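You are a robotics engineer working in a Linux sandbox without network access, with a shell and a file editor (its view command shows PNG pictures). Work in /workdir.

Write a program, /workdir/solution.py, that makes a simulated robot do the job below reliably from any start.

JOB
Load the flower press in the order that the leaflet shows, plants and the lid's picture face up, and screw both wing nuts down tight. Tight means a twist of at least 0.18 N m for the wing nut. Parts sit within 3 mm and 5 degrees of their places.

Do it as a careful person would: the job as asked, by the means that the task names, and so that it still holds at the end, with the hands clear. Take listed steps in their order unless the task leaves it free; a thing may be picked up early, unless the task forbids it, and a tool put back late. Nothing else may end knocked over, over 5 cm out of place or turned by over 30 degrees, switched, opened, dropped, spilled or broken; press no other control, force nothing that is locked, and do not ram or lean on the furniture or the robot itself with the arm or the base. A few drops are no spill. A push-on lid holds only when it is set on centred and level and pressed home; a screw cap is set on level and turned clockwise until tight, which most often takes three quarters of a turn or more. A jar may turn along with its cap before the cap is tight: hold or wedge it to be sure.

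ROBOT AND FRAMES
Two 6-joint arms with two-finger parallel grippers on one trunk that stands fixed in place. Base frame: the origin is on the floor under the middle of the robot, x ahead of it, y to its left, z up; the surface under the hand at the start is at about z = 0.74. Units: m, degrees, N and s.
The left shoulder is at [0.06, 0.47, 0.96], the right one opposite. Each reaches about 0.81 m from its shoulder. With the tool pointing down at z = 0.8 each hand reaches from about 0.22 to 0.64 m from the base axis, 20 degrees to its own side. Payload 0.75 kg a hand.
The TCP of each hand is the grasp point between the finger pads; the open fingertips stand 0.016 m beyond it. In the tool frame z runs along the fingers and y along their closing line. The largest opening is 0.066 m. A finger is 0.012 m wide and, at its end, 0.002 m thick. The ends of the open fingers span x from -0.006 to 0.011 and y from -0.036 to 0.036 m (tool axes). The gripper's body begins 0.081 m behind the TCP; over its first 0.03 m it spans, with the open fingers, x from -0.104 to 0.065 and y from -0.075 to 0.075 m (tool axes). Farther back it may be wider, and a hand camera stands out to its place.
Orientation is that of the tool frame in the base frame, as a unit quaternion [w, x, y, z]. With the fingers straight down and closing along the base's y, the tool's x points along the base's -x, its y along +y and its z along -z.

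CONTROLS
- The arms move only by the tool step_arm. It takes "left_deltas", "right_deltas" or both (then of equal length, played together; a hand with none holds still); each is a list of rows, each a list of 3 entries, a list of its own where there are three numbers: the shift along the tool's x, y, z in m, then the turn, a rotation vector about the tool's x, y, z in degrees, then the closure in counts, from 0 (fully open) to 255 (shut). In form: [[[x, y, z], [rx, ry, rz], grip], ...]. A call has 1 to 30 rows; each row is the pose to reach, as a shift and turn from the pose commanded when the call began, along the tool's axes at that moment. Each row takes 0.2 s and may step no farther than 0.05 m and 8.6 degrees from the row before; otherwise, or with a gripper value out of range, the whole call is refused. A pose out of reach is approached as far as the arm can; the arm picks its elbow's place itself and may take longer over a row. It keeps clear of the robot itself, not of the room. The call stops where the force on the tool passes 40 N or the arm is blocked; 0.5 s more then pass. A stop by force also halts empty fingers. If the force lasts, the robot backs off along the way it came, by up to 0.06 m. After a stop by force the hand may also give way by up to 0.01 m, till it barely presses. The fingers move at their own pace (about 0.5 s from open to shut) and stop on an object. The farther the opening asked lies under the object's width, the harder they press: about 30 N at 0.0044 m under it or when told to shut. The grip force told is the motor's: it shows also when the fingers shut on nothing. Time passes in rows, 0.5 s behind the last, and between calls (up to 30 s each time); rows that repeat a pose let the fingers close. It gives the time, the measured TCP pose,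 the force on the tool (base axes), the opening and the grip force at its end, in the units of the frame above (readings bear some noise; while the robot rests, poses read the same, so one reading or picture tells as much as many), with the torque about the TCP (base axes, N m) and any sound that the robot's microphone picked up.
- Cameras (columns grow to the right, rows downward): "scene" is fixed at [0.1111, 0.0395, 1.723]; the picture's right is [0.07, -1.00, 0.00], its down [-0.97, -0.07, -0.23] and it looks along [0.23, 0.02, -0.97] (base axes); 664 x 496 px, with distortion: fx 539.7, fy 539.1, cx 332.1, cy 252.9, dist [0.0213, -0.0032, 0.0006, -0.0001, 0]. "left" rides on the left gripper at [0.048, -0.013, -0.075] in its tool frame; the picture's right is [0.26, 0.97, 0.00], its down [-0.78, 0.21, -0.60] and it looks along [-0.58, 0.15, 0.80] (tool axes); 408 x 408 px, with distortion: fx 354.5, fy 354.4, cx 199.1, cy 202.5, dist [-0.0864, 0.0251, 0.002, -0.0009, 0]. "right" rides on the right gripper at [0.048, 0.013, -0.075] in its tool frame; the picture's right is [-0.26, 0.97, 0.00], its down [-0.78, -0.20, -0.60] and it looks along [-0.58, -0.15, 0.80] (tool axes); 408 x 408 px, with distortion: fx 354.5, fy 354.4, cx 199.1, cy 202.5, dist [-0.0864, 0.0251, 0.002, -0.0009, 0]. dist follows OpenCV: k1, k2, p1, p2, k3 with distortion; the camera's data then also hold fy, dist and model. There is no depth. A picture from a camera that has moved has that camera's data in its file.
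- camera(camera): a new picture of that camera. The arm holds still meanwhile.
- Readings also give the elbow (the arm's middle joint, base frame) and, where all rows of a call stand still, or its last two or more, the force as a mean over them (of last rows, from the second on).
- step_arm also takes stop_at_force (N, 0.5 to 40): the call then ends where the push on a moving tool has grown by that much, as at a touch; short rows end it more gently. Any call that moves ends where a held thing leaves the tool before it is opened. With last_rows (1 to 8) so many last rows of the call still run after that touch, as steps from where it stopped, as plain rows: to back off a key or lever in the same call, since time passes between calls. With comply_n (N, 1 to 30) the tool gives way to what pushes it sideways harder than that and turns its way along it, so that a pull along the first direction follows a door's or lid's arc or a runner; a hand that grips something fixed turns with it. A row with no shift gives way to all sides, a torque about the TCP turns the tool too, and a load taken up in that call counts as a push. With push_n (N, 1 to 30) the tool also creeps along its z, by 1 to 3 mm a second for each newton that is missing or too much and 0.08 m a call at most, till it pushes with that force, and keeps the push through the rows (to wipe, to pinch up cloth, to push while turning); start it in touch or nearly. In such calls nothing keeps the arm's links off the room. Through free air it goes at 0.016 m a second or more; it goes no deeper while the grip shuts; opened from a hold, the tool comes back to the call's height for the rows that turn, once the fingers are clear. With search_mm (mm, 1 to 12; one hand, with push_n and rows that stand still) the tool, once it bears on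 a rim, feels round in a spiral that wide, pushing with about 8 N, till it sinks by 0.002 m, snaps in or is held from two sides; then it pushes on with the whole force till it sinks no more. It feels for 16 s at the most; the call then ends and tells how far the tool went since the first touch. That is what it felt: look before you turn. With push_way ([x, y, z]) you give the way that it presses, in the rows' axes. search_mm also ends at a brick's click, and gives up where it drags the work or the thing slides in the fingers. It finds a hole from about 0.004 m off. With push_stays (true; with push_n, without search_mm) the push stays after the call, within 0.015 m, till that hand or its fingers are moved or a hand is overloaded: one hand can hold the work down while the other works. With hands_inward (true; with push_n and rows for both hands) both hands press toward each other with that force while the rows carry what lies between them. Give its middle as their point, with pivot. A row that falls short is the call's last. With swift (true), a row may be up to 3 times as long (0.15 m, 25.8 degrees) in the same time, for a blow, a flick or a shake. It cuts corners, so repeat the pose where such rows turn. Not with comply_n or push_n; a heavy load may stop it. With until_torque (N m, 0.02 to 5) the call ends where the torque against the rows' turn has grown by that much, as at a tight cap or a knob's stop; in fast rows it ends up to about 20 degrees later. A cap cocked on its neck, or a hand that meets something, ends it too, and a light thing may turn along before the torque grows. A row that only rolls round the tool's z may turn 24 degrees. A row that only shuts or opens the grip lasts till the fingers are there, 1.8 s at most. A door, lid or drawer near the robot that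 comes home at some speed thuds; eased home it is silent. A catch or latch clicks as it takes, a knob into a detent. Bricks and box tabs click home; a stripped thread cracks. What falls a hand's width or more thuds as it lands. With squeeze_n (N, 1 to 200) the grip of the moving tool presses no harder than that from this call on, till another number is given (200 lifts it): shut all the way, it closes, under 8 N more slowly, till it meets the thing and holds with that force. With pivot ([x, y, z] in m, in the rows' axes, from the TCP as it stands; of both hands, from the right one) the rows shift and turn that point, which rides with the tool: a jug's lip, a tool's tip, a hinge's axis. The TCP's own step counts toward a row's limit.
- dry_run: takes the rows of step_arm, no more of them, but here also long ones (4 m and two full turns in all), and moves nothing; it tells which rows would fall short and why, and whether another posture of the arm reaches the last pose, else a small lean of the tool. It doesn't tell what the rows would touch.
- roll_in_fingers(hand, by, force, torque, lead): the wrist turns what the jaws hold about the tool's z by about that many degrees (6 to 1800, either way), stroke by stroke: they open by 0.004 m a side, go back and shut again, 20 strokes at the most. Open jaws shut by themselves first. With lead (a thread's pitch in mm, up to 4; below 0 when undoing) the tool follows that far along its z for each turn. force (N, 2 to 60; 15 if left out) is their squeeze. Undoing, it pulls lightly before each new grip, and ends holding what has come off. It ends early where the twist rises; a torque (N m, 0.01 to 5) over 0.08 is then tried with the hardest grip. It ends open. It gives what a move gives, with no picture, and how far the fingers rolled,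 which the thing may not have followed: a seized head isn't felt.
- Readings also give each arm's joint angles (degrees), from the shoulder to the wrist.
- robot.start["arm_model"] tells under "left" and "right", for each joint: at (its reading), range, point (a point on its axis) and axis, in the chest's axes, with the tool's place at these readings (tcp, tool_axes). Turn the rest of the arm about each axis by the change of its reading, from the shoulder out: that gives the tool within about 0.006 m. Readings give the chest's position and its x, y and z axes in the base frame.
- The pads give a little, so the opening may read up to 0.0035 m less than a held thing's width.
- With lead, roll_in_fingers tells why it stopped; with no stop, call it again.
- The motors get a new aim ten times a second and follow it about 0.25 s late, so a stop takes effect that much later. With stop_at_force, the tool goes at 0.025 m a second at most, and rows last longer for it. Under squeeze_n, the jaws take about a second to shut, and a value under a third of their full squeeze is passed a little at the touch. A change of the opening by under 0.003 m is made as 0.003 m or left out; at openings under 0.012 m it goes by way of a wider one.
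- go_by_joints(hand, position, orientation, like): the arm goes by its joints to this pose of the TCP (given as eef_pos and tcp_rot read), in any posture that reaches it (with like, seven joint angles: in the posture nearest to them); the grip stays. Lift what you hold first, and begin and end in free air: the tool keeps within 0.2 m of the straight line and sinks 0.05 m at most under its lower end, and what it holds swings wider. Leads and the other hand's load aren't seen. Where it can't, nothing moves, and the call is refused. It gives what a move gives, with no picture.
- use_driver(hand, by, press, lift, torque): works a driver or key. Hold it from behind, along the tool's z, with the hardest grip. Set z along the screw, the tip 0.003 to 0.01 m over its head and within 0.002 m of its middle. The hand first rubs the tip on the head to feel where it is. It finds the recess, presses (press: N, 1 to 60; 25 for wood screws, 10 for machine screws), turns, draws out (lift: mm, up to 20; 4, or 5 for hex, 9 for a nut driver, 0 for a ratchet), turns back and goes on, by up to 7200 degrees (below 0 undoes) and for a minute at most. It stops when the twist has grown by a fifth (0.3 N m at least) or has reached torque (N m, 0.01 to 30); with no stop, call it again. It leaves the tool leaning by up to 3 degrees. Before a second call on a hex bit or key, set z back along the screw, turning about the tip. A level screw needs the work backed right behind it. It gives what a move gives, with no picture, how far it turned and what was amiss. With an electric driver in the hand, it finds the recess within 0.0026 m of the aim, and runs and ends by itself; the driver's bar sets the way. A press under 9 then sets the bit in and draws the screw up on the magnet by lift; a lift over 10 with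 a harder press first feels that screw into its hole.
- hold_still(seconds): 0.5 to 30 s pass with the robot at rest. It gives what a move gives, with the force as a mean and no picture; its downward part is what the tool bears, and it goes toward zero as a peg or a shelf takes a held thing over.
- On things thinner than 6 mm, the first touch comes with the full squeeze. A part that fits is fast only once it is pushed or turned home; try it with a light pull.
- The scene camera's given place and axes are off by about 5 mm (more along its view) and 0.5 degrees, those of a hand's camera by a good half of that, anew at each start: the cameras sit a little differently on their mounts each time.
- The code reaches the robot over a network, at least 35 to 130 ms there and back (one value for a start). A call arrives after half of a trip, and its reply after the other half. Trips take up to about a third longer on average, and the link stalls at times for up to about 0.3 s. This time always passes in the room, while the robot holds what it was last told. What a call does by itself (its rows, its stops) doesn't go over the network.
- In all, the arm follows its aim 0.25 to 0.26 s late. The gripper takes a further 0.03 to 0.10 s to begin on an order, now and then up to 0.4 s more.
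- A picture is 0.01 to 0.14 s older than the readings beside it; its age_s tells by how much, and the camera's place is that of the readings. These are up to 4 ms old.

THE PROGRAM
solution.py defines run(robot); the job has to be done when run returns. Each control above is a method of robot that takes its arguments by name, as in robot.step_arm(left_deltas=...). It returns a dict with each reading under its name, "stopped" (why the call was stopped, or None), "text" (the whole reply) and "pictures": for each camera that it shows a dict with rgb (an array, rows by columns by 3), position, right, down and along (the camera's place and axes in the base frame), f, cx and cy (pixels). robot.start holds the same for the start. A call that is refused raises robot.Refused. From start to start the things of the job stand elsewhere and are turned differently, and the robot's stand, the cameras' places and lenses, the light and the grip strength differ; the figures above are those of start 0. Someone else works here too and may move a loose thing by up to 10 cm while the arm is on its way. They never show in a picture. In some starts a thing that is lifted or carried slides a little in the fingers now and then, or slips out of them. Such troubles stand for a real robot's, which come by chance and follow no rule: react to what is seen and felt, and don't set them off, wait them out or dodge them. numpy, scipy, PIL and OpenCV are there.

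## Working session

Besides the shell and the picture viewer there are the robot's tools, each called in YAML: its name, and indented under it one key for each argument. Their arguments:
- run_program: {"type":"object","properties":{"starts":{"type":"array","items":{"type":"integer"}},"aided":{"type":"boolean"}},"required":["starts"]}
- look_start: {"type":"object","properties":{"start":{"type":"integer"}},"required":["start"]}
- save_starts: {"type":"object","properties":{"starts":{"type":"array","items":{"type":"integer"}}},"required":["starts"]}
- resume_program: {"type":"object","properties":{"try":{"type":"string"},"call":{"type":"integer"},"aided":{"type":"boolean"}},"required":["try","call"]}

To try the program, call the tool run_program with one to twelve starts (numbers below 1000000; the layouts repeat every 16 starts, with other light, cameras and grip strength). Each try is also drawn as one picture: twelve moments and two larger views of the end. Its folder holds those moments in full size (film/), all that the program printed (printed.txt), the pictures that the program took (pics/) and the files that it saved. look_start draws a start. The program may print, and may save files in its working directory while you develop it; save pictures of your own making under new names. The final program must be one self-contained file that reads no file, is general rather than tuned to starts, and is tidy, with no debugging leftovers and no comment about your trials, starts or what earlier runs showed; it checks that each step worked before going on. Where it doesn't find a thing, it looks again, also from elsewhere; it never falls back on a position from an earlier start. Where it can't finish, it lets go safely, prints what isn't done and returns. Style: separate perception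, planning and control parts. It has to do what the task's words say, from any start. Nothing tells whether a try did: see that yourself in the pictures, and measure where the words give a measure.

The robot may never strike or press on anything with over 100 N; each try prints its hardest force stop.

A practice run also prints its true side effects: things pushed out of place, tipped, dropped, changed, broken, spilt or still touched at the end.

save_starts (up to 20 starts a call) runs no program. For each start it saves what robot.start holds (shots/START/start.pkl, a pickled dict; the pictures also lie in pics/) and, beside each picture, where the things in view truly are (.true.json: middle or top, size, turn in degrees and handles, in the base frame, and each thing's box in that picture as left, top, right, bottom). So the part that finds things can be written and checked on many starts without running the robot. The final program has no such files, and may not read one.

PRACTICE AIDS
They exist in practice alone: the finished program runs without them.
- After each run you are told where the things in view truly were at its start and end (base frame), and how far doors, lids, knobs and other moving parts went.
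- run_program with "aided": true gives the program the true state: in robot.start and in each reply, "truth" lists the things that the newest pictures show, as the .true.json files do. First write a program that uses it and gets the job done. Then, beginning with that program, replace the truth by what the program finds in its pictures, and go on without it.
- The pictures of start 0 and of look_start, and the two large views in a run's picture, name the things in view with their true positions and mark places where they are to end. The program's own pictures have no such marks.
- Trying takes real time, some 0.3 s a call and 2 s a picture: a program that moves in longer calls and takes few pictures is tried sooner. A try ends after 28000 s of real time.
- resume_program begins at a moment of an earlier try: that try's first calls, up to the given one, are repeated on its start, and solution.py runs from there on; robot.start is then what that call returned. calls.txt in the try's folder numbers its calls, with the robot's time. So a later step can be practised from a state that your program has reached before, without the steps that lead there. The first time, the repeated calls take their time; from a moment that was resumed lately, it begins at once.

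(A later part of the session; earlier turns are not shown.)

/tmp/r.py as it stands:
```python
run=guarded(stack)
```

```bash
cd /workdir; cat src/50_plan.py src/10_shapes.py
```

```text
# ======================================================================================================
# Planning I: room to move, ways through it and places to look from
# ======================================================================================================

TRUNK_SKIN = skin(TRUNK)


class Room:
    """What one arm has to keep clear of, as things stand. The other arm may be given a planned posture."""

    def __init__(self, scene, side, ignore=(), other_q=None, other_arm=True):
        self.scene, self.side, self.hand, self.ignore = scene, side, scene.hands[side], ignore
        self.load = [(solid, thing.local()) for thing in scene.held(side) for solid in thing.shape.solids]
        other = scene.hands[OTHER[side]]
        self.other = other.parts(other_q) if other_arm else []
        self.other += [(solid, other.pose(other_q) @ thing.local())
                       for thing in scene.held(OTHER[side]) for solid in thing.shape.solids if other_arm]
        self.other_skin = skin(self.other) if other_arm else np.array([[0, 0, 9.0]])
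        things = [thing for thing in scene.fixtures + scene.pieces if not thing.carried() and thing not in ignore]
        self.points = [np.array([[0, 0, 9.0]])]
        self.points += [apply(thing.pose(), thing.shape.rim) for thing in things if thing.kind != "board"]
        self.solids = [part for thing in things for part in thing.parts()]
        self.slabs = scene.slabs(ignore)
        self.leaflet = [(LEAFLET, scene.kit())] if scene.board else []
        if scene.base in things:
            self.points.append(skin([(bolt, scene.base.pose()) for bolt in BOLTS]))
        self.points = np.vstack(self.points)

    def near_work(self, parts):
        """The gap between some parts and the table with what lies on it."""
        corners = np.vstack([apply(pose, solid.corners) for solid, pose in parts])
        return min(corners[:, 2].min() - TABLE_Z, clearance(self.solids, corners), clearance(parts, self.points))

    def fits(self, q, gap, fingers=MM):
        """Whether the hand can work at a posture: the fingers close to things, all else well clear."""
        parts = self.hand.parts(q, gap)
        return (self.near_trunk(q) > 0 and self.near_work(parts[:2]) > fingers and self.near_work(parts[2:]) > 0.006
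                and self.near_rest(parts) > 0)

    def near_trunk(self, q):
        """The room that is left between the gripper and the robot's own trunk, as the robot reckons it."""
        parts = gripper_parts(self.hand.kinematics.forward(q), OPEN_GAP)
        return min(clearance(TRUNK, skin(parts)), clearance(parts, TRUNK_SKIN)) - 0.008

    def near_rest(self, parts):
        """The room that is left beyond a safe distance from the leaflet and the other arm."""
        points = skin(parts)
        gap = min(clearance(parts, self.other_skin), clearance(self.other, points)) - 0.02
        return min(gap, clearance(self.leaflet, points) - 0.005)

    def gap(self, q):
        tool = self.hand.pose(q)
        parts = self.hand.parts(q) + [(solid, tool @ pose) for solid, pose in self.load]
        return min(self.near_work(parts), self.near_rest(parts), self.near_trunk(q))

    def straight(self, start, end):
        """The least gap on the way between two postures, along which all joints turn evenly."""
        count = int(np.abs(end - start).max() / (4 * DEG)) + 3
        return min(self.gap(q) for q in between(start, end, np.linspace(0, 1, count)[1:]))

    def route(self, goal, margin=0.02):
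        """Postures to pass on the way to a goal, the goal included."""
        start, kinematics = self.hand.q, self.hand.kinematics
        margin = min(margin, self.gap(start) - MM, self.gap(goal) - MM)
        if self.straight(start, goal) > margin:
            return [goal]
        for attempt in range(60):
            stops = []
            for q in (start, goal):
                tool = self.hand.pose(q)
                inward = unit((kinematics.shoulder - tool[:3, 3]) * [1, 1, 0])
                size = 0.05 + 0.004 * attempt
                away = size * (UP * self.scene.rng.uniform(0.4, 1) + inward * self.scene.rng.uniform(0.1, 1))
                stops.append(self.hand.posture(frame(origin=away + self.scene.rng.normal(0, size / 5, 3)) @ tool))
            if all(q is not None for q in stops):
                way = [start] + stops + [goal]
                if all(self.straight(a, b) > margin for a, b in zip(way, way[1:])):
                    return way[1:]
        raise Trouble("no free way for the %s arm" % self.side)


def camera_poses(target, distances, elevations):
    """Poses of an upright or rolled camera that looks at a target."""
    for distance, elevation, azimuth, roll in itertools.product(distances, elevations, range(-160, 161, 20),
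                                                                (0, -45, 45)):
        yield (frame(origin=target) @ turn(z=azimuth * DEG) @ turn(y=(90 + elevation) * DEG)
               @ turn(z=(roll - 90) * DEG) @ shift(z=-distance))


def viewpoint(room, points, distances, elevations, liking=None):
    """A posture from which the hand's camera sees as many of the points as it can."""
    hand, mount = room.hand, room.scene.cameras[room.side].local()
    options = []
    for camera in camera_poses(points.mean(0), distances, elevations):
        tool = camera @ inverse(mount)
        q = hand.posture(tool, margin=1.0)
        if q is not None:
            local = apply(inverse(camera), points)
            seen = np.all(np.abs(local[:, :2]) < 0.54 * local[:, 2:], 1)
            seen &= ~hidden(room.other + gripper_parts(tool, hand.gap)[:2], camera[:3, 3], points, 3 * MM)
            cost = np.linalg.norm(camera[:3, 3] - points.mean(0)) + 0.03 * np.linalg.norm(q - hand.q)
            options.append((seen.mean() - cost + (liking(camera) if liking else 0), q))
    for _, q in sorted(options, key=lambda option: -option[0]):
        if room.gap(q) > 0.018:
            return q
    return None


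def survey_views(scene, side, scatter):
    """What a hand looks at in a survey, from what distances and elevations: its own half, the other, the middle."""
    own = -1 if side == "left" else 1
    views = [((0.13 * own, -0.05), (0.17, 0.17), (0.40, 0.45), (55, 65, 75)),
             ((-0.10 * own, -0.06), (0.15, 0.16), (0.40, 0.46, 0.52), (45, 55, 65)),
             ((0, -0.01), (0.11, 0.10), (0.28, 0.33), (50, 62))]
    for middle, size, distances, elevations in views:
        points = grid((-1, 1), (-1, 1), 0.5).reshape(-1, 3) * [*size, 0] + [*middle + scene.rng.normal(0, scatter, 2), 0]
        yield apply(scene.kit(), points), distances, elevations


def watching_view(thing, pose):
    """What the other hand looks at while a thing is put on the bolts, and from what distances and elevations."""
    if thing.kind == "nut":
        return pose[:3, 3] + np.r_[ring(0.02, 8, 0.03), ring(0.02, 8)], (0.2, 0.25, 0.3, 0.36, 0.42), (25, 35, 45)
    base = shift(*pose[:2, 3], BASE_Z) @ turn(z=heading(pose))
    return np.r_[apply(pose, thing.shape.points), apply(base, BASE.points)], (0.24, 0.29, 0.34, 0.4), (35, 45, 58)


def parking_posture(scene, side):
    """A posture away from the work, in which the arm hides least of it from the scene camera."""
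    hand, sign = scene.hands[side], 1 if side == "left" else -1
    middle = scene.board.pose()[:2, 3] if scene.board else WORK_MIDDLE
    work = grid((-0.2, 0.2), (-0.3, 0.3), 0.05, BOARD_Z).reshape(-1, 3) + [*middle, 0]
    tools = [shift(0.22, 0.47 * sign, 1.0) @ DOWN, shift(0.05, 0.22 * sign, 1.0) @ turn(z=-sign * np.pi / 2) @ DOWN]
    postures = [hand.kinematics.posture(tool) for tool in tools]
    hides = [hidden(hand.parts(q), scene.cameras["scene"].anchor[:3, 3], work).mean() for q in postures]
    return postures[int(hides[1] < hides[0] - 0.04)]


# ======================================================================================================
# Shapes of the things and of the robot
# ======================================================================================================

WORK_MIDDLE = np.array([0.45, 0.1])
TABLE_Z = 0.740
BOARD_Z = 0.746
REST_Z = 0.755
BASE_Z = 0.758
BOLT_Z = 0.792
HOLES = np.array([[-0.076, 0, 0], [0.076, 0, 0]])
HOLE_RADIUS = 0.0037
PLATE_LENGTH, PLATE_WIDTH = 0.180, 0.056
OPEN_GAP = 0.0661
FINGERTIP = np.array([0.0038, 0, 0.016])


class Solid:
    """A convex body, given by its corners."""

    def __init__(self, corners):
        self.corners = np.array(corners, float)
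        faces = np.unique(ConvexHull(self.corners).equations.round(5), axis=0)
        self.normals, self.offsets = faces[:, :3], faces[:, 3]
        start, end = np.transpose(list(itertools.combinations(self.corners, 2)), (1, 0, 2))
        long = np.linalg.norm(end - start, axis=1) > 0.04
        self.skin = np.vstack([self.corners] + [(start + share * (end - start))[long] for share in (0.25, 0.5, 0.75)])

    def distance(self, points):
        return (points @ self.normals.T + self.offsets).max(-1)

    def hides(self, eye, points, margin):
        rate = (points - eye) @ self.normals.T
        meets = (margin - self.normals @ eye - self.offsets) / np.where(rate == 0, 1e-12, rate)
        enters, leaves = np.where(rate < 0, meets, 0).max(1), np.where(rate >= 0, meets, 1).min(1)
        return (enters > 0) & (enters < leaves)


def box(x, y, z):
    return Solid(list(itertools.product(x, y, z)))


def ring(radius, count, z=0.0):
    angles = np.arange(count) * 2 * np.pi / count
    return np.c_[radius * np.cos(angles), radius * np.sin(angles), np.full(count, z)]


def between(start, end, fractions):
    return np.asarray(start) + np.outer(fractions, np.subtract(end, start))


class Slab:
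    """A flat oblong. Its origin is the middle of its top face, with x along its length."""

    SWELL = 0.1  # by so many pixels its edges are seen too far out

    def __init__(self, length, width, thickness, holes=False, corner=0.003, side_share=0.0):
        self.length, self.width, self.thickness, self.side_share = length, width, thickness, side_share
        self.solids = [box((-length / 2, length / 2), (-width / 2, width / 2), (-thickness, 0))]
        points, normals = [], []
        for normal, out, run in zip(ring(1, 4), [length / 2, width / 2] * 2, [width / 2, length / 2] * 2):
            steps = np.linspace(corner - run, run - corner, int(2 * run / max(0.004, corner / 2)))
            points.append(out * normal + np.outer(steps, np.cross(UP, normal)))
            normals.append(np.tile(normal, (len(steps), 1)))
        for hole in HOLES if holes else ():
            points.append(hole + ring(HOLE_RADIUS, 12))
            normals.append(-ring(1, 12))
        self.edge = np.concatenate([np.full(len(p), i) for i, p in enumerate(points)])
        self.points, self.normals = np.vstack(points), np.vstack(normals)
        self.border = (self.points - min(0.004, width / 8) * self.normals)[self.edge < 4]
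        self.rim = np.vstack([self.points[self.edge < 4][::2], self.solids[0].corners])

    def outline(self, eye, reach):
        """Points, tangents and edge numbers of the top face, with the face on the tangents' left.

        A thin side face moves the edge that is seen down by side_share of it; with None, such edges are left
        out. So are holes, while the search for edges reaches farther (reach, as an angle) than their radius.
        """
        points = self.points.copy()
        facing = ((eye - points) * self.normals).sum(1) > 0
        keep = (self.edge < 4) | (reach * np.linalg.norm(eye - points, axis=1) < 0.8 * HOLE_RADIUS)
        if self.side_share is None:
            keep &= ~facing
        else:
            points[facing, 2] -= self.side_share * self.thickness
        return points[keep], np.cross(UP, self.normals[keep]), self.edge[keep]

    @staticmethod
    def contrast(profiles, inside):
        """Edge strength: how fast the colour leaves that of the face, the first departure counting most."""
        away = np.linalg.norm(profiles - inside, axis=2)
        change = np.linalg.norm(profiles[:, 2:] - profiles[:, :-2], axis=2)
        before = np.pad(away, ((0, 0), (3, 0)), "edge")[:, :change.shape[1]]
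        return change, (away[:, 2:] > away[:, :-2]) / (1 + (before / (20 + 0.2 * np.linalg.norm(inside))) ** 2)


class Block(Slab):
    """A wooden slab that is told from the dark board by its whole silhouette, whatever lies on it."""

    SWELL = -0.5

    def __init__(self, length, width, thickness):
        super().__init__(length, width, thickness, side_share=1.0)

    @staticmethod
    def contrast(profiles, inside):
        """Edge strength: the last fall of the colour's warmth."""
        level = profiles[..., 0] - profiles[..., 2]
        beyond = np.pad(level, ((0, 0), (0, 4)), "edge")[:, 6:] - level.min(1, keepdims=True)
        return level[:, :-2] - level[:, 2:], 1 / (1 + (beyond / 12) ** 2)


class Fingers:
    """The edges of the open fingers that a hand's own camera sees, in the tool frame."""

    SWELL = 0.0
    # x, distance outside the pad and z of: the tip's two ends, the far edge's end, the outer edge's ends (mm)
    NEARER = [(9.5, 0, 19.0), (-3.6, 0, 19.7), (-7.2, 0, -25), (15.7, 10.8, -15), (7.86, 2, 16)]
    FARTHER = [(9.5, 0, 15.4), (-1.39, 0, 15.42), (-9.8, 0, -25), (15.7, 10.14, -15), (8.11, 2, 16)]

    def __init__(self, side, gap):
        points, tangents = [], []
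        for sign in (-1, 1):
            corners = np.array(self.NEARER if (sign < 0) == (side == "left") else self.FARTHER) * MM
            a, b, c, d, e = (corners + [0, gap / 2, 0]) * [1, sign, 1]
            for start, end, fractions in ((a, b, np.linspace(0.25, 0.75, 8)), (b, c, np.linspace(0.06, 0.9, 16)),
                                          (d, e, np.linspace(0.2, 0.85, 14))):
                points.append(between(start, end, fractions))
                tangents.append(np.tile(sign * unit(end - start), (len(fractions), 1)))
        self.edge = np.concatenate([np.full(len(p), i) for i, p in enumerate(points)])
        self.points, self.tangents = np.vstack(points), np.vstack(tangents)
        self.border, self.solids = self.points, []

    def outline(self, eye, reach):
        return self.points, self.tangents, self.edge

    @staticmethod
    def contrast(profiles, inside):
        """Edge strength: the first rise from black."""
        level = profiles.max(2)
        return level[:, 2:] - level[:, :-2], 15 / (15 + np.maximum.accumulate(level, 1)[:, :-2])


def redness(colours):
    """From 0 to 1: how surely colours belong to a wing nut."""
    red, green, blue = np.moveaxis(colours, -1, 0)
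    return np.clip(((red - np.maximum(green, blue) - 0.6 * np.abs(green - blue)) / (red + green + 25) - 0.1) / 0.3, 0, 1)


class WingNut:
    """A wing nut. Its origin is the middle of its underside, with z along the bore and x along the wings."""

    SWELL = 0.0
    HUB = (8.0, 7.2, 12.1)  # radius at the foot and at the top, and height (mm)
    WING = [(6.5, 2), (12.8, 2.8), (18.9, 10.3), (20, 14), (18.8, 19.2), (15.5, 21), (10.8, 20.3), (5.9, 12)]
    WING_THICKNESS = 3.5
    TIPS = np.array([[-0.020, 0, 0.014], [0.020, 0, 0.014]])

    def __init__(self):
        foot, top, height = np.array(self.HUB) * MM
        wing = np.array([(x, y * self.WING_THICKNESS / 2, z) for x, z in self.WING for y in (-1, 1)]) * MM
        self.solids = [Solid(np.r_[ring(foot, 20), ring(top, 20, height)]), Solid(wing), Solid(wing * [-1, 1, 1])]
        self.corners = np.vstack([solid.corners for solid in self.solids])
        self.border = np.array([solid.corners.mean(0) for solid in self.solids])
        self.rim, self.middle = self.corners, np.array([0, 0, 0.010])

    def outline(self, eye, reach):
        """Points, tangents and part numbers of the silhouette."""
        sight = unit(self.middle - eye)
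        across = unit(np.cross(sight, np.eye(3)[np.abs(sight).argmin()]))
        points, tangents, edge = [], [], []
        for number, solid in enumerate(self.solids):
            rays = solid.corners - eye
            flat = rays @ np.c_[across, np.cross(across, sight)] / (rays @ sight)[:, None]
            loop = solid.corners[ConvexHull(flat).vertices]
            runs = np.roll(loop, -1, 0) - loop
            ends = np.cumsum(np.linalg.norm(runs, axis=1))
            marks = np.arange(0.5 * MM, ends[-1], 1.2 * MM)
            run = np.searchsorted(ends, marks)
            rim = loop[run] + runs[run] + unit(runs[run]) * (marks - ends[run])[:, None]
            free = ~hidden([(other, np.eye(4)) for other in self.solids if other is not solid], eye,
                           2 * rim - eye, 0.6 * MM)
            points.append(rim[free])
            tangents.append(unit(runs[run])[free])
            edge.append(np.full(free.sum(), number))
        return np.vstack(points), np.vstack(tangents), np.concatenate(edge)

    @staticmethod
    def contrast(profiles, inside):
        """Edge strength: the fall of redness."""
        level = redness(profiles)
        return 60 * (level[:, :-2] - level[:, 2:]), 1.0


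NUT = WingNut()
BOARD = Slab(0.4692, 0.3594, BOARD_Z - TABLE_Z, corner=0.02, side_share=None)
BASE = Block(0.200, 0.064, BASE_Z - BOARD_Z)
REST = Slab(0.120, 0.028, REST_Z - BOARD_Z)
PLATES = {"card": Slab(PLATE_LENGTH, PLATE_WIDTH, 0.004, holes=True),
          "pansy": Slab(PLATE_LENGTH, PLATE_WIDTH, 0.002, holes=True, side_share=0.35),
          "fern": Slab(PLATE_LENGTH, PLATE_WIDTH, 0.002, holes=True, side_share=0.35),
          "lid": Slab(PLATE_LENGTH, PLATE_WIDTH, 0.012, holes=True)}
LEAFLET_ORDER = ("card", "pansy", "card", "fern", "card", "lid")

# The kit, in the frame of the base's top face: x along the base, y toward the leaflet
BOARD_PLACE = shift(0, -0.050, BOARD_Z - BASE_Z)
REST_PLACES = [shift(x, y, REST_Z - BASE_Z) for x in (-0.115, 0.115) for y in (-0.175, -0.087, 0.085)]
BOLTS = [Solid(hole + np.r_[ring(0.0025, 6), ring(0.0025, 6, BOLT_Z - BASE_Z)]) for hole in HOLES]
LEAFLET = Solid([(x, y, z + TABLE_Z - BASE_Z) for x in (-0.21, 0.21)
                 for y, z in ((0.1385, 0), (0.332, 0.265), (0.40, 0))])

# The gripper, in the tool frame; the y of a finger counts from its pad
FINGER = Solid([(x, y, z) for xs, back, z in (((-0.002, 0.0095), 0.002, 0.016), ((-0.019, 0.027), 0.027, -0.081))
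                for x in xs for y in (0, back)])
PALM = [box((-0.030, 0.030), (-0.075, 0.075), (-0.111, -0.081)), box((-0.104, 0), (-0.025, 0.025), (-0.13, -0.081)),
        box((0.03, 0.07), (-0.035, 0.035), (-0.115, -0.068)), box((-0.05, 0.05), (-0.04, 0.04), (-0.23, -0.11))]
LINK = box((-0.055, 0.055), (-0.05, 0.05), (-0.03, 0.33))
TRUNK = [(solid, np.eye(4)) for solid in [box((-0.3, 0.18), (-0.7, 0.7), (0.6, 0.835))]
         + [box((-0.1, 0.2), (y - 0.11, y + 0.11), (0.6, 0.955)) for y in (-0.47, 0.47)]]
CAMERA_MOUNTS = {"left": frame(rotation((-0.54367, -0.4187, 1.26389)), (0.0483, -0.0126, -0.0748)),
                 "right": frame(rotation((-0.44817, -0.58213, 1.75979)), (0.0481, 0.0127, -0.0749))}


def gripper_parts(tool, gap):
    """The solids of a gripper, each with its pose."""
    finger = shift(y=gap / 2)
    return [(FINGER, tool @ finger), (FINGER, tool @ np.diag([1, -1, 1, 1]) @ finger)] + [(s, tool) for s in PALM]


def link_parts(kinematics, q):
    """The solids of the upper arm and the forearm, each with its pose."""
    _, points, axes = kinematics.chain(q)
    parts = []
    for start, end in (points[[1, 2]], points[[2, 4]]):
        along = unit(end - start)
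        parts.append((LINK, frame(np.c_[np.cross(axes[1], along), axes[1], along], start)))
    return parts


def hidden(parts, eye, points, margin=MM):
    """Which points the parts hide from an eye."""
    behind = np.zeros(len(points), bool)
    for solid, pose in parts:
        back = inverse(pose)
        behind |= solid.hides(apply(back, eye), apply(back, points), margin)
    return behind


def floor(slabs, points, margin=0.0):
    """The height of what lies under each point, of slabs with their poses that are taken as larger by a margin."""
    heights = np.full(len(points), TABLE_Z)
    for shape, pose in slabs:
        local = apply(inverse(pose), points)
        over = np.all(np.abs(local[:, :2]) < np.array([shape.length, shape.width]) / 2 + margin, 1)
        heights = np.where(over, np.maximum(heights, points[:, 2] - local[:, 2] / pose[2, 2]), heights)
    return heights


def skin(parts):
    """Points spread over the parts."""
    return np.vstack([apply(pose, solid.skin) for solid, pose in parts])


def clearance(parts, points):
    """How near the points come to the parts; less than zero inside them."""
    return min((solid.distance(apply(inverse(pose), points)).min() for solid, pose in parts), default=1.0)
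```

```bash
cd /workdir; cat src/20_belief.py
```

```text
# ======================================================================================================
# Perception I: what is believed about cameras, hands and things, and how pictures correct it
# ======================================================================================================

class Belief:
    """Everything that is uncertain, as one Gaussian. Its owners keep the index of their own part."""

    def __init__(self):
        self.mean, self.covariance = np.zeros(0), np.zeros((0, 0))

    def add(self, deviations):
        count = len(deviations)
        self.mean = np.pad(self.mean, (0, count))
        self.covariance = np.pad(self.covariance, (0, count))
        index = np.arange(len(self.mean) - count, len(self.mean))
        self.loosen(index, deviations)
        return index

    def loosen(self, index, deviations, keep=1.0):
        """Keep a share of what is known of a part, and add new doubt."""
        self.mean[index] *= keep
        self.covariance[index] *= keep
        self.covariance[:, index] *= keep
        self.covariance[index, index] += np.square(deviations)

    def sensitivity(self, items):
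        """How the poses of the items move with the state: six rows for each."""
        matrix = np.zeros((6 * len(items), len(self.mean)))
        for row, item in enumerate(items):
            pose = item.pose()
            for i in item.index():
                self.mean[i] += 1e-6
                moved = item.pose()
                self.mean[i] -= 1e-6
                spin = moved[:3, :3] @ pose[:3, :3].T
                matrix[6 * row:6 * row + 6, i] = np.r_[moved[:3, 3] - pose[:3, 3], spin[[2, 0, 1], [1, 2, 0]]] / 1e-6
        return matrix

    def doubt(self, item):
        """Covariance of an item's pose."""
        matrix = self.sensitivity([item])
        return matrix @ self.covariance @ matrix.T


class Hand:
    """Where a tool truly is for what the motors read: offsets of joints and stand, and give under load."""

    STRAY = spread(0.5, 0.12)

    def __init__(self, belief, kinematics, q):
        self.belief, self.kinematics, self.q, self.gap = belief, kinematics, q, OPEN_GAP
        self.offsets = belief.add(np.array([0.9, 0.9, 0.9, 2.8, 2.8, 2.8]) * DEG)
        self.give = belief.add(np.array([0, 0.15, 0.2, 0.6, 0.6, 0]) * DEG)
        self.stand = belief.add(spread(12, (0.3, 0.3, 0.05)))
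        self.stray = belief.add(self.STRAY)

    def index(self):
        return np.r_[self.offsets, self.give, self.stand, self.stray]

    def moved_to(self, q, gap):
        """Take new readings. What the model cannot explain is forgotten as the posture changes."""
        keep = np.exp(-np.linalg.norm(q - self.q) / (40 * DEG) - 0.02)
        self.belief.loosen(self.stray, self.STRAY * np.sqrt(1 - keep ** 2), keep)
        self.q, self.gap = q, gap

    def true_joints(self, q):
        state = self.belief.mean
        return q + state[self.offsets] + state[self.give] * self.kinematics.load(q)

    def true_stand(self):
        shoulder = frame(origin=self.kinematics.shoulder)
        return nudged(shoulder, self.belief.mean[self.stand]) @ inverse(shoulder)

    def distance(self, point):
        """How far a point lies from the shoulder, seen from above."""
        return np.linalg.norm((point - apply(self.true_stand(), self.kinematics.shoulder))[:2])

    def pose(self, q=None):
        tool = self.kinematics.forward(self.true_joints(self.q if q is None else q))
        return nudged(self.true_stand() @ tool, self.belief.mean[self.stray])

    def posture(self, tool, margin=0.0):
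        """The readings at which the tool truly has this pose, or None where the arm cannot work."""
        state = self.belief.mean
        goal = inverse(self.true_stand()) @ nudged(tool, -state[self.stray])
        if self.kinematics.stretch(goal) > 0.998:
            return None
        true = self.kinematics.posture(goal)
        q = true - state[self.offsets] - state[self.give] * self.kinematics.load(true)
        return q if self.kinematics.comfortable(q, margin) else None

    def parts(self, q=None, gap=None):
        q = self.q if q is None else q
        links = [(solid, self.true_stand() @ pose) for solid, pose in link_parts(self.kinematics, self.true_joints(q))]
        return gripper_parts(self.pose(q), self.gap if gap is None else gap) + links


class Thing:
    """A camera or a body. Its pose is an uncertain twist of an anchor, in the room or on its holder."""

    def __init__(self, belief, anchor, deviations=None, holder=None, shape=None, kind=None):
        self.belief, self.anchor, self.holder, self.shape, self.kind = belief, anchor, holder, shape, kind
        self.own = belief.add([] if deviations is None else deviations)

    def index(self):
        return np.r_[self.own, self.holder.index()] if self.holder else self.own

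    def carried(self):
        return isinstance(self.holder, Hand)

    def local(self):
        return nudged(self.anchor, self.belief.mean[self.own]) if len(self.own) else self.anchor

    def pose(self):
        return self.holder.pose() @ self.local() if self.holder else self.local()

    def put(self, pose, deviations, holder=None):
        """Start afresh from a pose in the room; the deviations are along the holder's axes."""
        self.holder, self.anchor = holder, inverse(holder.pose()) @ pose if holder else pose
        self.belief.loosen(self.own, deviations, keep=0.0)

    def loosen(self, deviations):
        self.belief.loosen(self.own, deviations)

    def parts(self):
        pose = self.pose()
        return [(solid, pose) for solid in self.shape.solids]


class View:
    """A picture, with the lens model and the camera that took it."""

    def __init__(self, picture, camera):
        self.camera = camera
        self.image = np.asarray(picture["rgb"], np.float32)
        self.focal = np.array([picture["f"], picture.get("fy", picture["f"])])
        self.centre = np.array([picture["cx"], picture["cy"]])
        self.distortion = np.array(picture.get("dist", np.zeros(5)), float)
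        self.size = np.array(self.image.shape[1::-1])

    def pixels(self, points):
        """Where points in the camera's own frame are seen."""
        depth = np.maximum(points[..., 2], 1e-3)
        x, y = np.clip(points[..., 0] / depth, -1.2, 1.2), np.clip(points[..., 1] / depth, -1.2, 1.2)
        k1, k2, p1, p2, k3 = self.distortion.tolist()
        r2 = x * x + y * y
        gain = 1 + r2 * (k1 + r2 * (k2 + r2 * k3))
        return np.stack([x * gain + 2 * p1 * x * y + p2 * (r2 + 2 * x * x),
                         y * gain + 2 * p2 * x * y + p1 * (r2 + 2 * y * y)], -1) * self.focal + self.centre

    def project(self, points):
        return self.pixels(apply(inverse(self.camera.pose()), points))

    def on_level(self, pixels, z):
        """The points at height z that these pixels show."""
        lens = np.array([[self.focal[0], 0, self.centre[0]], [0, self.focal[1], self.centre[1]], [0, 0, 1]])
        flat = cv2.undistortPoints(np.reshape(pixels, (-1, 1, 2)).astype(float), lens, self.distortion)[:, 0]
        pose = self.camera.pose()
        rays = np.c_[flat, np.ones(len(flat))] @ pose[:3, :3].T
        return pose[:3, 3] + rays * ((z - pose[2, 3]) / np.minimum(rays[:, 2], -1e-3))[:, None]

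    def shows(self, pixels, border=2):
        return np.all((pixels > border) & (pixels < self.size - 1 - border), -1)

    def sample(self, pixels, image=None):
        grid = pixels.astype(np.float32).reshape(len(pixels), -1, 2)
        image = self.image if image is None else image
        values = cv2.remap(image, grid, None, cv2.INTER_LINEAR, borderMode=cv2.BORDER_REPLICATE)
        return values.reshape(pixels.shape[:-1] + image.shape[2:])


def picture_pose(picture):
    axes = np.column_stack([picture["right"], picture["down"], picture["along"]])
    return frame(squared_up(axes), picture["position"])


class Edges:
    """The outline of one thing in one view: where it is expected, and where it is found within reach (pixels)."""

    def __init__(self, view, thing, screens, reach):
        self.view, self.thing, self.reach = view, thing, reach
        camera, pose = view.camera.pose(), thing.pose()
        to_camera = inverse(camera) @ pose
        points, tangents, edge = thing.shape.outline(inverse(to_camera)[:3, 3], reach / view.focal[0])
        pixels = view.pixels(apply(to_camera, points))
        seen = view.shows(pixels, 4) & (apply(to_camera, points)[:, 2] > 0.02)
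        if seen.any():
            seen[seen] = ~hidden(screens, camera[:3, 3], apply(pose, points[seen]))
        along = unit(view.pixels(apply(to_camera, points + 1e-4 * tangents)) - pixels)[seen]
        self.points, self.edge, self.pixels = points[seen], edge[seen], pixels[seen]
        self.normals = np.c_[-along[:, 1], along[:, 0]]
        self.found = np.zeros(len(self.points), bool)
        if seen.any() and reach > 0:
            border = thing.shape.border[np.linalg.norm(thing.shape.border - self.points[:, None], axis=2).argmin(1)]
            self._search(along, np.median(view.sample(view.pixels(apply(to_camera, border))), 0))

    def _search(self, along, inside):
        steps = np.arange(-self.reach - 2, self.reach + 2.01, 0.5)
        lines = self.pixels[:, None] + steps[:, None] * self.normals[:, None]
        profiles = sum(self.view.sample(lines + side * along[:, None]) for side in (-0.8, 0, 0.8)) / 3
        strength, liking = self.thing.shape.contrast(profiles, inside)
        steps = steps[1:-1]
        peaks = (strength > np.roll(strength, 1, 1)) & (strength >= np.roll(strength, -1, 1)) & (strength > 5)
        score = strength * liking * peaks * (np.abs(steps) <= self.reach) * np.exp(-0.7 * (steps / self.reach) ** 2)
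        rows, best = np.arange(len(score)), np.clip(score.argmax(1), 1, len(steps) - 2)
        before, top, after = (strength[rows, best + i] for i in (-1, 0, 1))
        offset = steps[best] + np.clip(0.25 * (before - after) / np.minimum(before - 2 * top + after, -1e-6), -.5, .5)
        self.found = score[rows, best] > 1
        self.pixels = self.pixels + (offset[:, None] - self.thing.shape.SWELL) * self.normals

    def misses(self, camera, pose):
        expected = self.view.pixels(apply(inverse(camera) @ pose, self.points))
        return ((self.pixels - expected) * self.normals).sum(1)

    def agreeing(self):
        """Which points of the outline lie on an edge of the picture."""
        camera, pose = self.view.camera.pose(), self.thing.pose()
        distances = np.linalg.norm(apply(pose, self.points) - camera[:3, 3], axis=1)
        return self.found & (np.abs(self.misses(camera, pose)) < np.maximum(1, 0.5 * MM * self.view.focal[0] / distances))

    def equations(self, camera, pose):
        """Normal equations for the twists of the camera and the thing.

        Blur may move a whole edge or swell a whole outline, so many points of it do not count as independent.
        """
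        points = apply(pose, self.points)
        local = apply(inverse(camera), points)
        slope = self.normals * self.view.focal / local[:, 2:]
        slope = np.c_[slope, -(slope * local[:, :2]).sum(1) / local[:, 2]] @ camera[:3, :3].T
        miss = self.misses(camera, pose)
        weight = self.found / (1 + (miss / max(0.5, self.reach / 3)) ** 2) ** 2 / max(0.4, self.reach / 3) ** 2
        shared = np.c_[0.15 * (self.edge[:, None] == np.unique(self.edge)), np.full(len(miss), 0.3)]
        rows = np.c_[-slope, -np.cross(points - camera[:3, 3], slope), slope, np.cross(points - pose[:3, 3], slope), miss]
        weighted = shared * weight[:, None]
        coupling = weighted.T @ rows
        normal = rows.T @ (rows * weight[:, None])
        normal -= coupling.T @ np.linalg.solve(np.eye(shared.shape[1]) + shared.T @ weighted, coupling)
        return normal[:12, :12], normal[:12, 12]


class Fit:
    """Moves the belief until the outlines of some things lie on a picture's edges. To be kept or undone."""

    def __init__(self, view, things, screens, reaches=(8, 5, 3, 2, 1.5), guess=None):
        self.belief = belief = view.camera.belief
        self.items, self.start = [view.camera] + things, belief.mean.copy()
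        sensitivity = belief.sensitivity(self.items)
        self.gain = belief.covariance @ sensitivity.T
        self.doubt = sensitivity @ self.gain
        self.pull = np.zeros(len(self.doubt))
        if guess is not None:
            self.pull[:6] = np.linalg.solve(self.doubt[:6, :6], twist_to(guess, view.camera.pose()))
            belief.mean = self.start + self.gain @ self.pull
        for reach in reaches:
            parts = screens()
            self.edges = [Edges(view, thing, [part for owner, part in parts if owner is not thing], reach)
                          for thing in things]
            for _ in range(3):
                self._improve()
        self.agreeing = {edges.thing: edges.agreeing() for edges in self.edges}
        self.support = {thing: (agreeing.sum(), len(agreeing)) for thing, agreeing in self.agreeing.items()}

    def _improve(self):
        size = len(self.pull)
        self.information, gradient = np.zeros((size, size)), np.zeros(size)
        camera = self.items[0].pose()
        for i, edges in enumerate(self.edges, 1):
            if edges.found.any():
                index = np.r_[0:6, 6 * i:6 * i + 6]
                normal, slope = edges.equations(camera, edges.thing.pose())
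                self.information[np.ix_(index, index)] += normal
                gradient[index] += slope
        self.system = np.eye(size) + self.information @ self.doubt
        self.pull = np.linalg.solve(self.system, gradient + self.information @ self.doubt @ self.pull)
        self.belief.mean = self.start + self.gain @ self.pull

    def share(self):
        """The share of the visible outlines that was found, and the number of points found."""
        found, expected = np.sum(list(self.support.values()), 0)
        return found / max(expected, 1), found

    def verdict(self, thing):
        """Whether the picture shows a thing at its pose; None if it shows too little of it.

        The long edges of a slab would fit anywhere along them, so an end or a hole has to fit too.
        """
        if thing not in self.agreeing:
            return False
        agreeing, edge = self.agreeing[thing], self.edges[self.items.index(thing) - 1].edge
        if len(agreeing) < 15:
            return None
        if thing.kind == "nut" or agreeing.mean() < 0.5:
            return bool(agreeing.mean() >= 0.5)
        ends = [agreeing[edge == number].mean() for number in (0, 2, 4, 5) if (edge == number).sum() > 4]
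        return bool(max(ends) > 0.5) if ends else None

    def keep(self):
        change = self.gain @ np.linalg.solve(self.system, self.information) @ self.gain.T
        self.belief.covariance -= (change + change.T) / 2

    def undo(self):
        self.belief.mean = self.start


def anneal(score, poses, factor, stages, rng, population=1500):
    """Random search for the best of some poses, ever finer.

    score(poses, blur) rates a stack of poses; factor turns unit noise into twists; each stage gives the blur,
    how many poses survive it, and how widely their offspring scatter.
    """
    for blur, survivors, scatter in stages:
        rating = score(poses, blur)
        order = np.argsort(-rating)[:survivors]
        best, best_rating = poses[order[0]], rating[order[0]]
        poses = scattered(np.repeat(poses[order], population // survivors, 0), factor * scatter, rng)
        poses[0] = best
    return best, best_rating


def scattered(poses, factor, rng):
    twists = rng.normal(size=(len(poses), 6)) @ factor.T
    poses = poses.copy()
    poses[:, :3, :3] = Rotation.from_rotvec(twists[:, 3:]).as_matrix() @ poses[:, :3, :3]
    poses[:, :3, 3] += twists[:, :3]
    return poses


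def edge_field(view, blur):
    """For each pixel the direction of its colour edge, as a double-angle vector of at most unit length."""
    smooth = cv2.GaussianBlur(np.sqrt(view.image), (0, 0), 0.8)
    dx, dy = (cv2.Sobel(smooth, cv2.CV_32F, *order) / 8 for order in ((1, 0), (0, 1)))
    xx, yy, xy = (dx * dx).sum(2), (dy * dy).sum(2), (dx * dy).sum(2)
    field = np.dstack([xx - yy, 2 * xy]) / (xx + yy + 0.15)[..., None]
    return cv2.GaussianBlur(field, (0, 0), blur) * np.float32(np.hypot(1, blur / 1.5))


def edge_agreement(view, field, pixels, along):
    """How well outline points with these directions agree with an edge field, from 0 to 1 each."""
    x, y = np.moveaxis(unit(along), -1, 0)
    values = view.sample(pixels, field)
    return np.clip(values[..., 0] * (y * y - x * x) - values[..., 1] * 2 * x * y, 0, 1) * view.shows(pixels)


def search_camera(view, things, rng):
    """The camera pose, within what is believed of it, at which the things' outlines best fit the picture."""
    camera, doubt = view.camera.pose(), view.camera.belief.doubt(view.camera)
    factor = np.linalg.cholesky(doubt + np.diag(spread(0.3, 0.1) ** 2))
    points, tangents = [], []
    for thing in things:
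        pose, rim = thing.pose(), np.flatnonzero(thing.shape.edge < 4)[::3]
        points.append(apply(pose, thing.shape.points[rim]))
        tangents.append(np.cross(UP, thing.shape.normals[rim]) @ pose[:3, :3].T)
    points, tangents = np.vstack(points), np.vstack(tangents)
    near = view.shows(view.project(points), -40)
    if near.sum() < 10:
        return camera
    points, along = points[near], (view.project(points + 1e-4 * tangents) - view.project(points))[near]

    def score(poses, blur):
        pixels = view.pixels((points - poses[:, None, :3, 3]) @ poses[:, :3, :3])
        surprise = np.square(np.linalg.solve(factor, twists_from(camera, poses).T)).sum(0)
        return edge_agreement(view, edge_field(view, blur), pixels, along).sum(1) - 0.15 * surprise

    stages = ((8, 60, 0.3), (5, 30, 0.12), (3, 15, 0.05), (1.5, 5, 0.025), (1.5, 1, 0))
    return anneal(score, scattered(np.tile(camera, (4000, 1, 1)), 1.2 * factor, rng), factor, stages, rng)[0]
```

```bash
cd /workdir; cat src/40_scene.py; cat dev/x1.py dev/r.py
```

```text
# ======================================================================================================
# Perception III: the scene as a whole
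# ======================================================================================================

SEATED = spread((0.6, 0.6, 0.2), (0.1, 0.1, 0.4))  # the play of a plate on the stack


class Scene:
    """The robot's hands and cameras, the kit, and the plates and nuts, all in one belief."""

    def __init__(self, start):
        self.belief, self.rng = Belief(), np.random.default_rng(0)
        self.hands = {}
        self.cameras = {"scene": Thing(self.belief, picture_pose(start["pictures"]["scene"]), spread(8, 0.6))}
        for side in SIDES:
            kinematics = Kinematics(start["arm_model"][side], np.array(start["chest position"]))
            self.hands[side] = Hand(self.belief, kinematics, kinematics.read(start, side))
            self.cameras[side] = self._hand_camera(side, start)
        self.board, self.base, self.fixtures, self.pieces = None, None, [], []
        self.stack, self.tight = [], []

    def _hand_camera(self, side, start):
        """A hand's camera, placed in the tool frame by where it sees its own fingers."""
        camera = Thing(self.belief, CAMERA_MOUNTS[side], spread((2.2, 1.6, 4), 0.3))
        fingers = Thing(self.belief, np.eye(4), shape=Fingers(side, start[side + "_finger_gap"]))
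        fit = Fit(View(start["pictures"][side], camera), [fingers], list, (25, 15, 8, 4, 3, 2, 2))
        fit.keep() if fit.share()[0] > 0.4 else fit.undo()
        camera.holder = self.hands[side]
        return camera

    def kit(self):
        """The kit's frame: the place of the base on the board."""
        return self.board.pose() @ inverse(BOARD_PLACE)

    def loose(self, *kinds):
        return [thing for thing in self.pieces if thing.kind in kinds and not thing.holder]

    def held(self, side):
        return [thing for thing in self.pieces if thing.holder is self.hands[side]]

    def mounted(self):
        return [thing for thing in self.pieces if thing.kind == "nut" and thing.holder is self.base]

    def press(self):
        return [self.base] + self.stack + self.mounted()

    def top(self):
        return (self.stack or [self.base])[-1]

    def marks(self):
        """What the press is known by: its base, and its top plate unless that is a card, which looks like the base."""
        return [self.base] + [plate for plate in self.stack[-1:] if plate.kind != "card"]

    def stack_height(self):
        return sum(plate.shape.thickness for plate in self.stack)

    def nut_on(self, bolt):
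        """The nut that sits on a bolt, or None."""
        return next((nut for nut in self.mounted() if nut.local()[0, 3] * HOLES[bolt, 0] > 0), None)

    def slabs(self, ignore=()):
        return [(thing.shape, thing.pose()) for thing in self.fixtures + self.pieces
                if thing.kind != "nut" and not thing.carried() and thing not in ignore]

    def screens(self, hands=True):
        """Everything that can hide something, with its owner."""
        things = [thing for thing in self.fixtures + self.pieces if thing is not self.board]
        return ([(thing, part) for thing in things for part in thing.parts()]
                + [(None, part) for hand in self.hands.values() if hands for part in hand.parts()])

    def sight(self, view):
        leaflet = [(LEAFLET, self.kit())] if self.board else []
        return Sight(view, leaflet + [part for hand in self.hands.values() for part in hand.parts()])

    def vague(self, camera):
        return np.sqrt(np.diag(self.belief.doubt(camera))[3:].max()) > 0.5 * DEG

    def register(self, view, without=()):
        """Correct the belief by a picture. Gives the fit, or None where the picture agrees too little with it.

        A plate or nut that is not where it was believed to be is left out, so that it misleads nothing else.
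        """
        unseen = set(self.stack).difference(self.marks()).union(without)
        things = [thing for thing in self.fixtures + self.pieces if thing not in unseen]
        landmarks = [thing for thing in things if thing.kind not in ("rest", "nut") and not thing.carried()]
        near = view.camera.pose()[2, 3] < TABLE_Z + 0.2
        reaches = (14, 8, 5, 3, 2) if near else (8, 5, 3, 2, 1.5)
        for search in [True] if self.vague(view.camera) else [False, True]:
            guess = search_camera(view, landmarks, self.rng) if search else None
            fit = Fit(view, things, self.screens, reaches, guess)
            lost = [thing for thing in things if thing in self.pieces + [self.base]
                    and fit.support[thing][0] < 0.3 * fit.support[thing][1] - 3]
            if 0 < len(lost) <= 3:
                fit.undo()
                fit = Fit(view, [thing for thing in things if thing not in lost], self.screens, reaches, guess)
            share, count = fit.share()
            if share > 0.45 and count > 25:
                fit.keep()
                return fit
            fit.undo()
        return None

    def find_kit(self, view):
        """Look for the board with the base on it. Tells whether it was found."""
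        sights, area = [self.sight(view)], grid((0.1, 0.9), (-0.6, 0.7), 0.005, BASE_Z)
        pose = scan(sights, PATTERNS["kit"], area, np.arange(-135, -44, 3) * DEG, 1)[0]
        pose, match = seek(sights, PATTERNS["kit"], pose, spread((4, 4, 0), (0, 0, 1.5)), self.rng)
        if match < 0.35:
            return False
        self.board = Thing(self.belief, pose @ BOARD_PLACE, spread((20, 20, 0), (0, 0, 3)), shape=BOARD, kind="board")
        on_board = inverse(BOARD_PLACE)
        self.base = Thing(self.belief, on_board, spread((0.2, 0.2, 0.05), (0.02, 0.02, 0.1)), self.board, BASE, "base")
        self.fixtures = [self.board, self.base]
        self.fixtures += [Thing(self.belief, on_board @ place, None, self.board, REST, "rest") for place in REST_PLACES]
        Fit(sights[0].view, self.fixtures[:2], self.screens, (4, 3, 2))
        for thing in self.fixtures[:2]:
            thing.anchor, self.belief.mean[thing.own] = thing.local(), 0
        return True

    def _area(self):
        middle = self.board.pose()[:2, 3]
        return grid(middle[0] + np.array([-0.3, 0.3]), middle[1] + np.array([-0.42, 0.42]), 0.004, REST_Z + 0.003)

    def _add(self, kind, pose, deviations):
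        self.pieces.append(Thing(self.belief, pose, deviations, shape=PLATES.get(kind, NUT), kind=kind))
        return self.pieces[-1]

    def _fit_to(self, sights, things):
        """Fit the outlines of some slabs to sights. Gives the share of them that was found, the ends counting half."""
        counts = np.array([[0, 1], [0, 1]])
        for sight in sights if things else ():
            screens = [(None, part) for part in sight.screens]
            fit = Fit(sight.view, things, lambda: screens + self.screens(hands=False), (4, 3, 2, 1.5))
            fit.keep()
            for edges in fit.edges:
                long = np.isin(edges.edge, (1, 3))
                counts += [(fit.agreeing[edges.thing][part].sum(), part.sum()) for part in (long, ~long)]
        return np.mean(counts[:, 0] / counts[:, 1])

    def find_press(self, sights):
        """Put the press where its outline fits the sights best. Tells whether it is seen."""
        def state():
            return self.belief.mean.copy(), self.belief.covariance.copy(), self.base.anchor

        before, best = state(), (0.55, state(), False)
        for pose in self._press_guesses(sights):
            self.move_press(pose, 2)
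            best = max(best, (self._fit_to(sights, self.marks()), state(), True), key=lambda entry: entry[0])
            self.belief.mean, self.belief.covariance, self.base.anchor = copy.deepcopy(before)
            if best[0] > 0.8:
                break
        _, (self.belief.mean, self.belief.covariance, self.base.anchor), seen = best
        return seen

    def _press_guesses(self, sights):
        """Poses that the press may have: the one it had, then those that the colours of its top speak for."""
        was, top = self.base.pose(), self.marks()[-1]
        pattern, start = PATTERNS[top.kind], top.pose()
        yield was
        for reach in (1, 4):
            yield seek(sights, pattern, start, reach * spread((10, 10, 0), (0, 0, 7)), self.rng)[0] @ inverse(start) @ was
        for pose in scan(sights, pattern, self._area(), heading(start) + np.arange(-88, 89, 8) * DEG, 4):
            pose[2, 3] = start[2, 3]
            yield seek(sights, pattern, pose, spread((8, 8, 0), (0, 0, 5)), self.rng)[0] @ inverse(start) @ was

    def move_press(self, pose, doubt):
        """Take the press as standing on the board at about this pose, within a doubt in millimetres."""
        level = shift(*pose[:2, 3], BASE_Z) @ turn(z=heading(pose))
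        self.base.put(level, spread((doubt, doubt, 0.05), (0.02, 0.02, 0.7 * doubt)), self.board)

    def find_plates(self, sights):
        """Find afresh the plates that are not yet counted to the stack; first the lid, which may cover others."""
        self.pieces = [thing for thing in self.pieces if thing in self.stack or thing.kind == "nut"]
        wanted = LEAFLET_ORDER[len(self.stack):]
        for kind in dict.fromkeys(reversed(wanted)):
            found = sorted(self._candidates(sights, kind, wanted.count(kind) + 1), key=lambda entry: -entry[0])
            self.pieces += [plate for _, plate in found[:wanted.count(kind)]]
        self._fit_to(sights, self.loose(*PLATES))
        for plate in self.loose(*PLATES):
            self._settle(plate)

    def _candidates(self, sights, kind, count):
        """Plates of a kind that both colours and edges speak for, each with its merit."""
        shape, guesses = PLATES[kind], []
        seat = self.base.pose() @ shift(z=self.stack_height() + shape.thickness)
        for pose in scan(sights, PATTERNS[kind], self._area(), np.arange(0, 360, 8) * DEG, count):
            over_press = np.linalg.norm((pose - seat)[:2, 3]) < 0.04
            pose[2, 3] = seat[2, 3] + 0.010 if over_press else REST_Z + shape.thickness
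            pose, match = seek(sights, PATTERNS[kind], pose, spread((5, 5, 16 if over_press else 6), 5), self.rng)
            backward = kind != "fern" and pose[:3, 0] @ seat[:3, 0] < 0
            guesses.append((pose @ turn(z=np.pi * backward), spread(3, 3), match, over_press))
        if kind == LEAFLET_ORDER[len(self.stack)]:
            guesses.append((seat, SEATED, rating(sights, PATTERNS[kind], seat[None])[0], True))
        found, best_over_press = [], []
        for pose, deviations, match, over_press in guesses:
            if match > 0.45 and not (over_press and kind == self.top().kind):
                plate = Thing(self.belief, pose, deviations, shape=shape, kind=kind)
                share = self._fit_to(sights, [plate])
                underside = apply(raised(plate.pose(), -shape.thickness), shape.border)
                sunk = (floor(self.slabs(self.loose(*PLATES)), underside) - underside[:, 2]).max()
                if share > (0.6 if over_press else 0.4) and sunk < (0.003 if over_press else 0.010):
                    (best_over_press if over_press else found).append((match + share - 0.3 * over_press, plate))
        return found + sorted(best_over_press, key=lambda entry: entry[0])[-1:]

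    def find_resting_plates(self, sight):
        """Find the plates that lie squarely on rests. One sight is enough for that, as their height is known."""
        for place in REST_PLACES:
            options = [(kind, self.kit() @ place @ shift(z=PLATES[kind].thickness)) for kind in PLATES]
            found = [(kind, *seek([sight], PATTERNS[kind], pose, spread((4, 4, 0), (0, 0, 3)), self.rng))
                     for kind, pose in options]
            kind, pose, match = max(found, key=lambda entry: entry[2])
            if match > 0.65:
                self._add(kind, pose, spread((5, 5, 0.3), (0.3, 0.2, 2)))

    def _settle(self, plate):
        """A plate that is seen to lie about level on the table, the board or a rest, does so exactly."""
        pose = plate.pose()
        under = floor(self.slabs(self.pieces), apply(pose, np.r_[plate.shape.border, ring(0.005, 4)])).max()
        height = under + plate.shape.thickness
        if abs(pose[2, 3] - height) < 2.5 * MM and slant(pose) < 3.5 * DEG and under < REST_Z + MM:
            plate.put(shift(*pose[:2, 3], height) @ turn(z=heading(pose)), spread((2, 2, 0.4), (0.3, 0.2, 1)))
        else:
            plate.put(pose, spread(2, (3, 3, 1.5)))

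    def seat(self, plate):
        """Count a plate to the stack if it is the next one and lies flat on the stack. Tells whether it does."""
        local, height = inverse(self.base.pose()) @ plate.pose(), self.stack_height() + plate.shape.thickness
        place = shift(z=height) @ turn(z=np.pi * (local[0, 0] < 0))
        seated = (plate.kind == LEAFLET_ORDER[len(self.stack)]
                  and np.abs(apply(local, HOLES) - apply(place, HOLES)).max() < 2.5 * MM)
        if seated:
            pose = self.base.pose() @ shift(*local[:2, 3], height) @ turn(z=heading(local))
            plate.put(pose, SEATED, self.base)
            self.stack.append(plate)
        return seated

    def find_nuts(self, sights):
        """Find afresh, and roughly, the nuts that are not yet tight."""
        self.pieces = [thing for thing in self.pieces if thing.kind != "nut" or thing in self.tight]
        area = self._area()
        area[..., 2] = floor(self.slabs(), area.reshape(-1, 3)).reshape(area.shape[:2]) + 0.008
        found = [find_nut(sights, spot, self.rng) for spot in red_spots(sights, area)[:4]]
        for pose, match in sorted(found, key=lambda entry: -entry[1]):
            others = [thing.pose()[:3, 3] for thing in self.pieces if thing.kind == "nut"]
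            if match > 0.35 and len(others) < 2 and all(np.linalg.norm(pose[:3, 3] - other) > 0.025 for other in others):
                self._add("nut", pose, spread(3, 15))

    def examine_nut(self, nut, sights):
        """Find from close sights just how a nut lies or stands. One that stands on a bolt belongs to the press."""
        pose, match = find_nut(sights, apply(nut.pose(), NUT.middle), self.rng)
        if match < 0.55:
            raise Trouble("a nut is not where it was")
        nut.put(pose, spread(1.2, 4))
        bolts = np.linalg.norm((apply(self.base.pose(), HOLES) - pose[:3, 3])[:, :2], axis=1)
        under = floor(self.slabs(), pose[None, :3, 3])[0]
        if slant(pose) < 15 * DEG and bolts.min() < 3 * MM:
            self.mount(nut, bolts.argmin(), pose)
        elif slant(pose) < 15 * DEG and abs(pose[2, 3] - under) < 2.5 * MM:
            nut.put(shift(*pose[:2, 3], under) @ turn(z=heading(pose)), spread((1, 1, 0.2), (0.3, 0.3, 3)))

    def mount(self, nut, bolt, pose):
        """Take a nut as standing on a bolt, with about the height and heading of a pose."""
        local = inverse(self.base.pose()) @ pose
        height = np.clip(local[2, 3], self.stack_height(), BOLT_Z - BASE_Z)
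        nut.put(self.base.pose() @ shift(*HOLES[bolt, :2], height) @ turn(z=heading(local)),
                spread((0.4, 0.4, 0.6), (0.6, 0.6, 4)), self.base)

    def follow(self, views, doubts):
        """Correct the poses of things that may have moved by these doubts; search for those that fit no picture."""
        for thing, deviations in doubts.items():
            thing.loosen(deviations)
        before = {thing: thing.local() for thing in doubts}
        lost = self._unconfirmed(doubts, views)
        for thing in lost:
            start = thing.holder.pose() @ before[thing] if thing.holder else before[thing]
            if not self._search(thing, start, [self.sight(view) for view in views]):
                raise Trouble("the %s is not where it was" % thing.kind)
        if lost:
            self._unconfirmed(lost, views)

    def _unconfirmed(self, things, views):
        """Register pictures, and give the things that some of them miss and none of them shows."""
        fits, lost = [self.register(view) for view in views], []
        for thing in things:
            shown = self.marks() + self.mounted() if thing is self.base else [thing]
            verdicts = [fit.verdict(part) if fit else False for fit in fits for part in shown]
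            if False in verdicts and True not in verdicts:
                lost.append(thing)
        return lost

    def _search(self, thing, start, sights):
        """Search for a thing near a pose. Tells whether it was found."""
        if thing is self.base:
            return self.find_press(sights)
        wide = spread(5, 10) if thing.carried() else spread((5, 5, 0.5), (1, 1, 6))
        if thing.kind == "nut":
            guesses = [start] + list(scattered(np.tile(start, (200, 1, 1)), np.diag(1.5 * wide), self.rng))
            pose, match = seek_nut(sights, guesses, 0.5 * wide, self.rng)
        else:
            pose, match = seek(sights, PATTERNS[thing.kind], start, wide, self.rng)
        if match > 0.55:
            thing.put(pose, 0.3 * wide, thing.holder)
        return match > 0.55

resume_from('/workdir/runs/040_start24/s0717.pkl')
X=dict(hub=True,push=20,step=4,n=60,limit=0.45)
def T(job):
    t=job.rig.reply.get('truth');t=(t['things'] if isinstance(t,dict) else t) or []
    o=[]
    for x in t:
        if x['name'] in('flower press base','flower press board') or (x['name']=='wing nut' and x['centre'][2]>.78): o.append('%s %s y%.1f'%(x['name'][-5:],(np.array(x['centre'])*1000).round(1),x['yaw']))
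    return ' | '.join(o)
def run(robot):
    job=Job(robot);scene=job.scene;side='left';arm=job.arms[side];nut=scene.nut_on(0);h=arm.hand
    def rep(tag):
        r=job.rig.reply;log(tag,'tw %.2f roll %.1f gap %.1f F'%(r[side+'_ft_torque'][2],h.q[5]/DEG,h.gap/MM),r[side+'_ft_force'],'g%.0f'%r[side+'_grasp_force'],'z%.1f'%(apply(h.pose(),FINGERTIP)[2]/MM),T(job))
    yaws=(0,np.pi) if X['hub'] else (np.pi/2,-np.pi/2)
    grips=[Grip(side,shift(z=0.004 if X['hub'] else 0.005)@turn(z=y)@DOWN@frame(origin=-FINGERTIP),width=0.016 if X['hub'] else WINGS_WIDTH) for y in yaws]
    grip=max(grips,key=lambda g:h.posture(nut.pose()@g.tool)[5] if h.posture(nut.pose()@g.tool) is not None else -9)
    job.reach_for(nut,grip);job.rig.look('scene');rep('at')
    arm.set_gap(0,200);rep('shut');job.rig.look(side);job.rig.look('scene')
    tool=h.pose();pivot=apply(tool,FINGERTIP);K=arm.kinematics
    def cmd(angle,F):
        q=arm.postures([frame(origin=pivot)@turn(z=-angle)@frame(origin=-pivot)@tool])[0]
        way=np.array([0,0,0,0,0,-1.])*(angle>0)
        return K.forward(q+arm._lead(q,way)+arm.SAG*F*K.jacobian(q)[2])
    try:
        for F in np.linspace(0,X['push'],3)[1:]:
            arm.send([cmd(0,F)]*3);rep('push %.0f'%F)
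        for i in range(1,X['n']):
            arm.send([cmd(i*X['step']*DEG,X['push'])]*3);rep('turn')
            if arm.twist()>X['limit'] or h.q[5]<-160*DEG: break
        arm.send([cmd(i*X['step']*DEG,0)]*3);rep('unpush')
    except Trouble as e: log('!!',e)
    job.rig.look(side);job.let_go(grip);rep('open');arm.rise();job.rig.look(side);job.rig.look('scene');log(DBG['truth'])
resume_from('/workdir/runs/029_start6/s0500.pkl')
```

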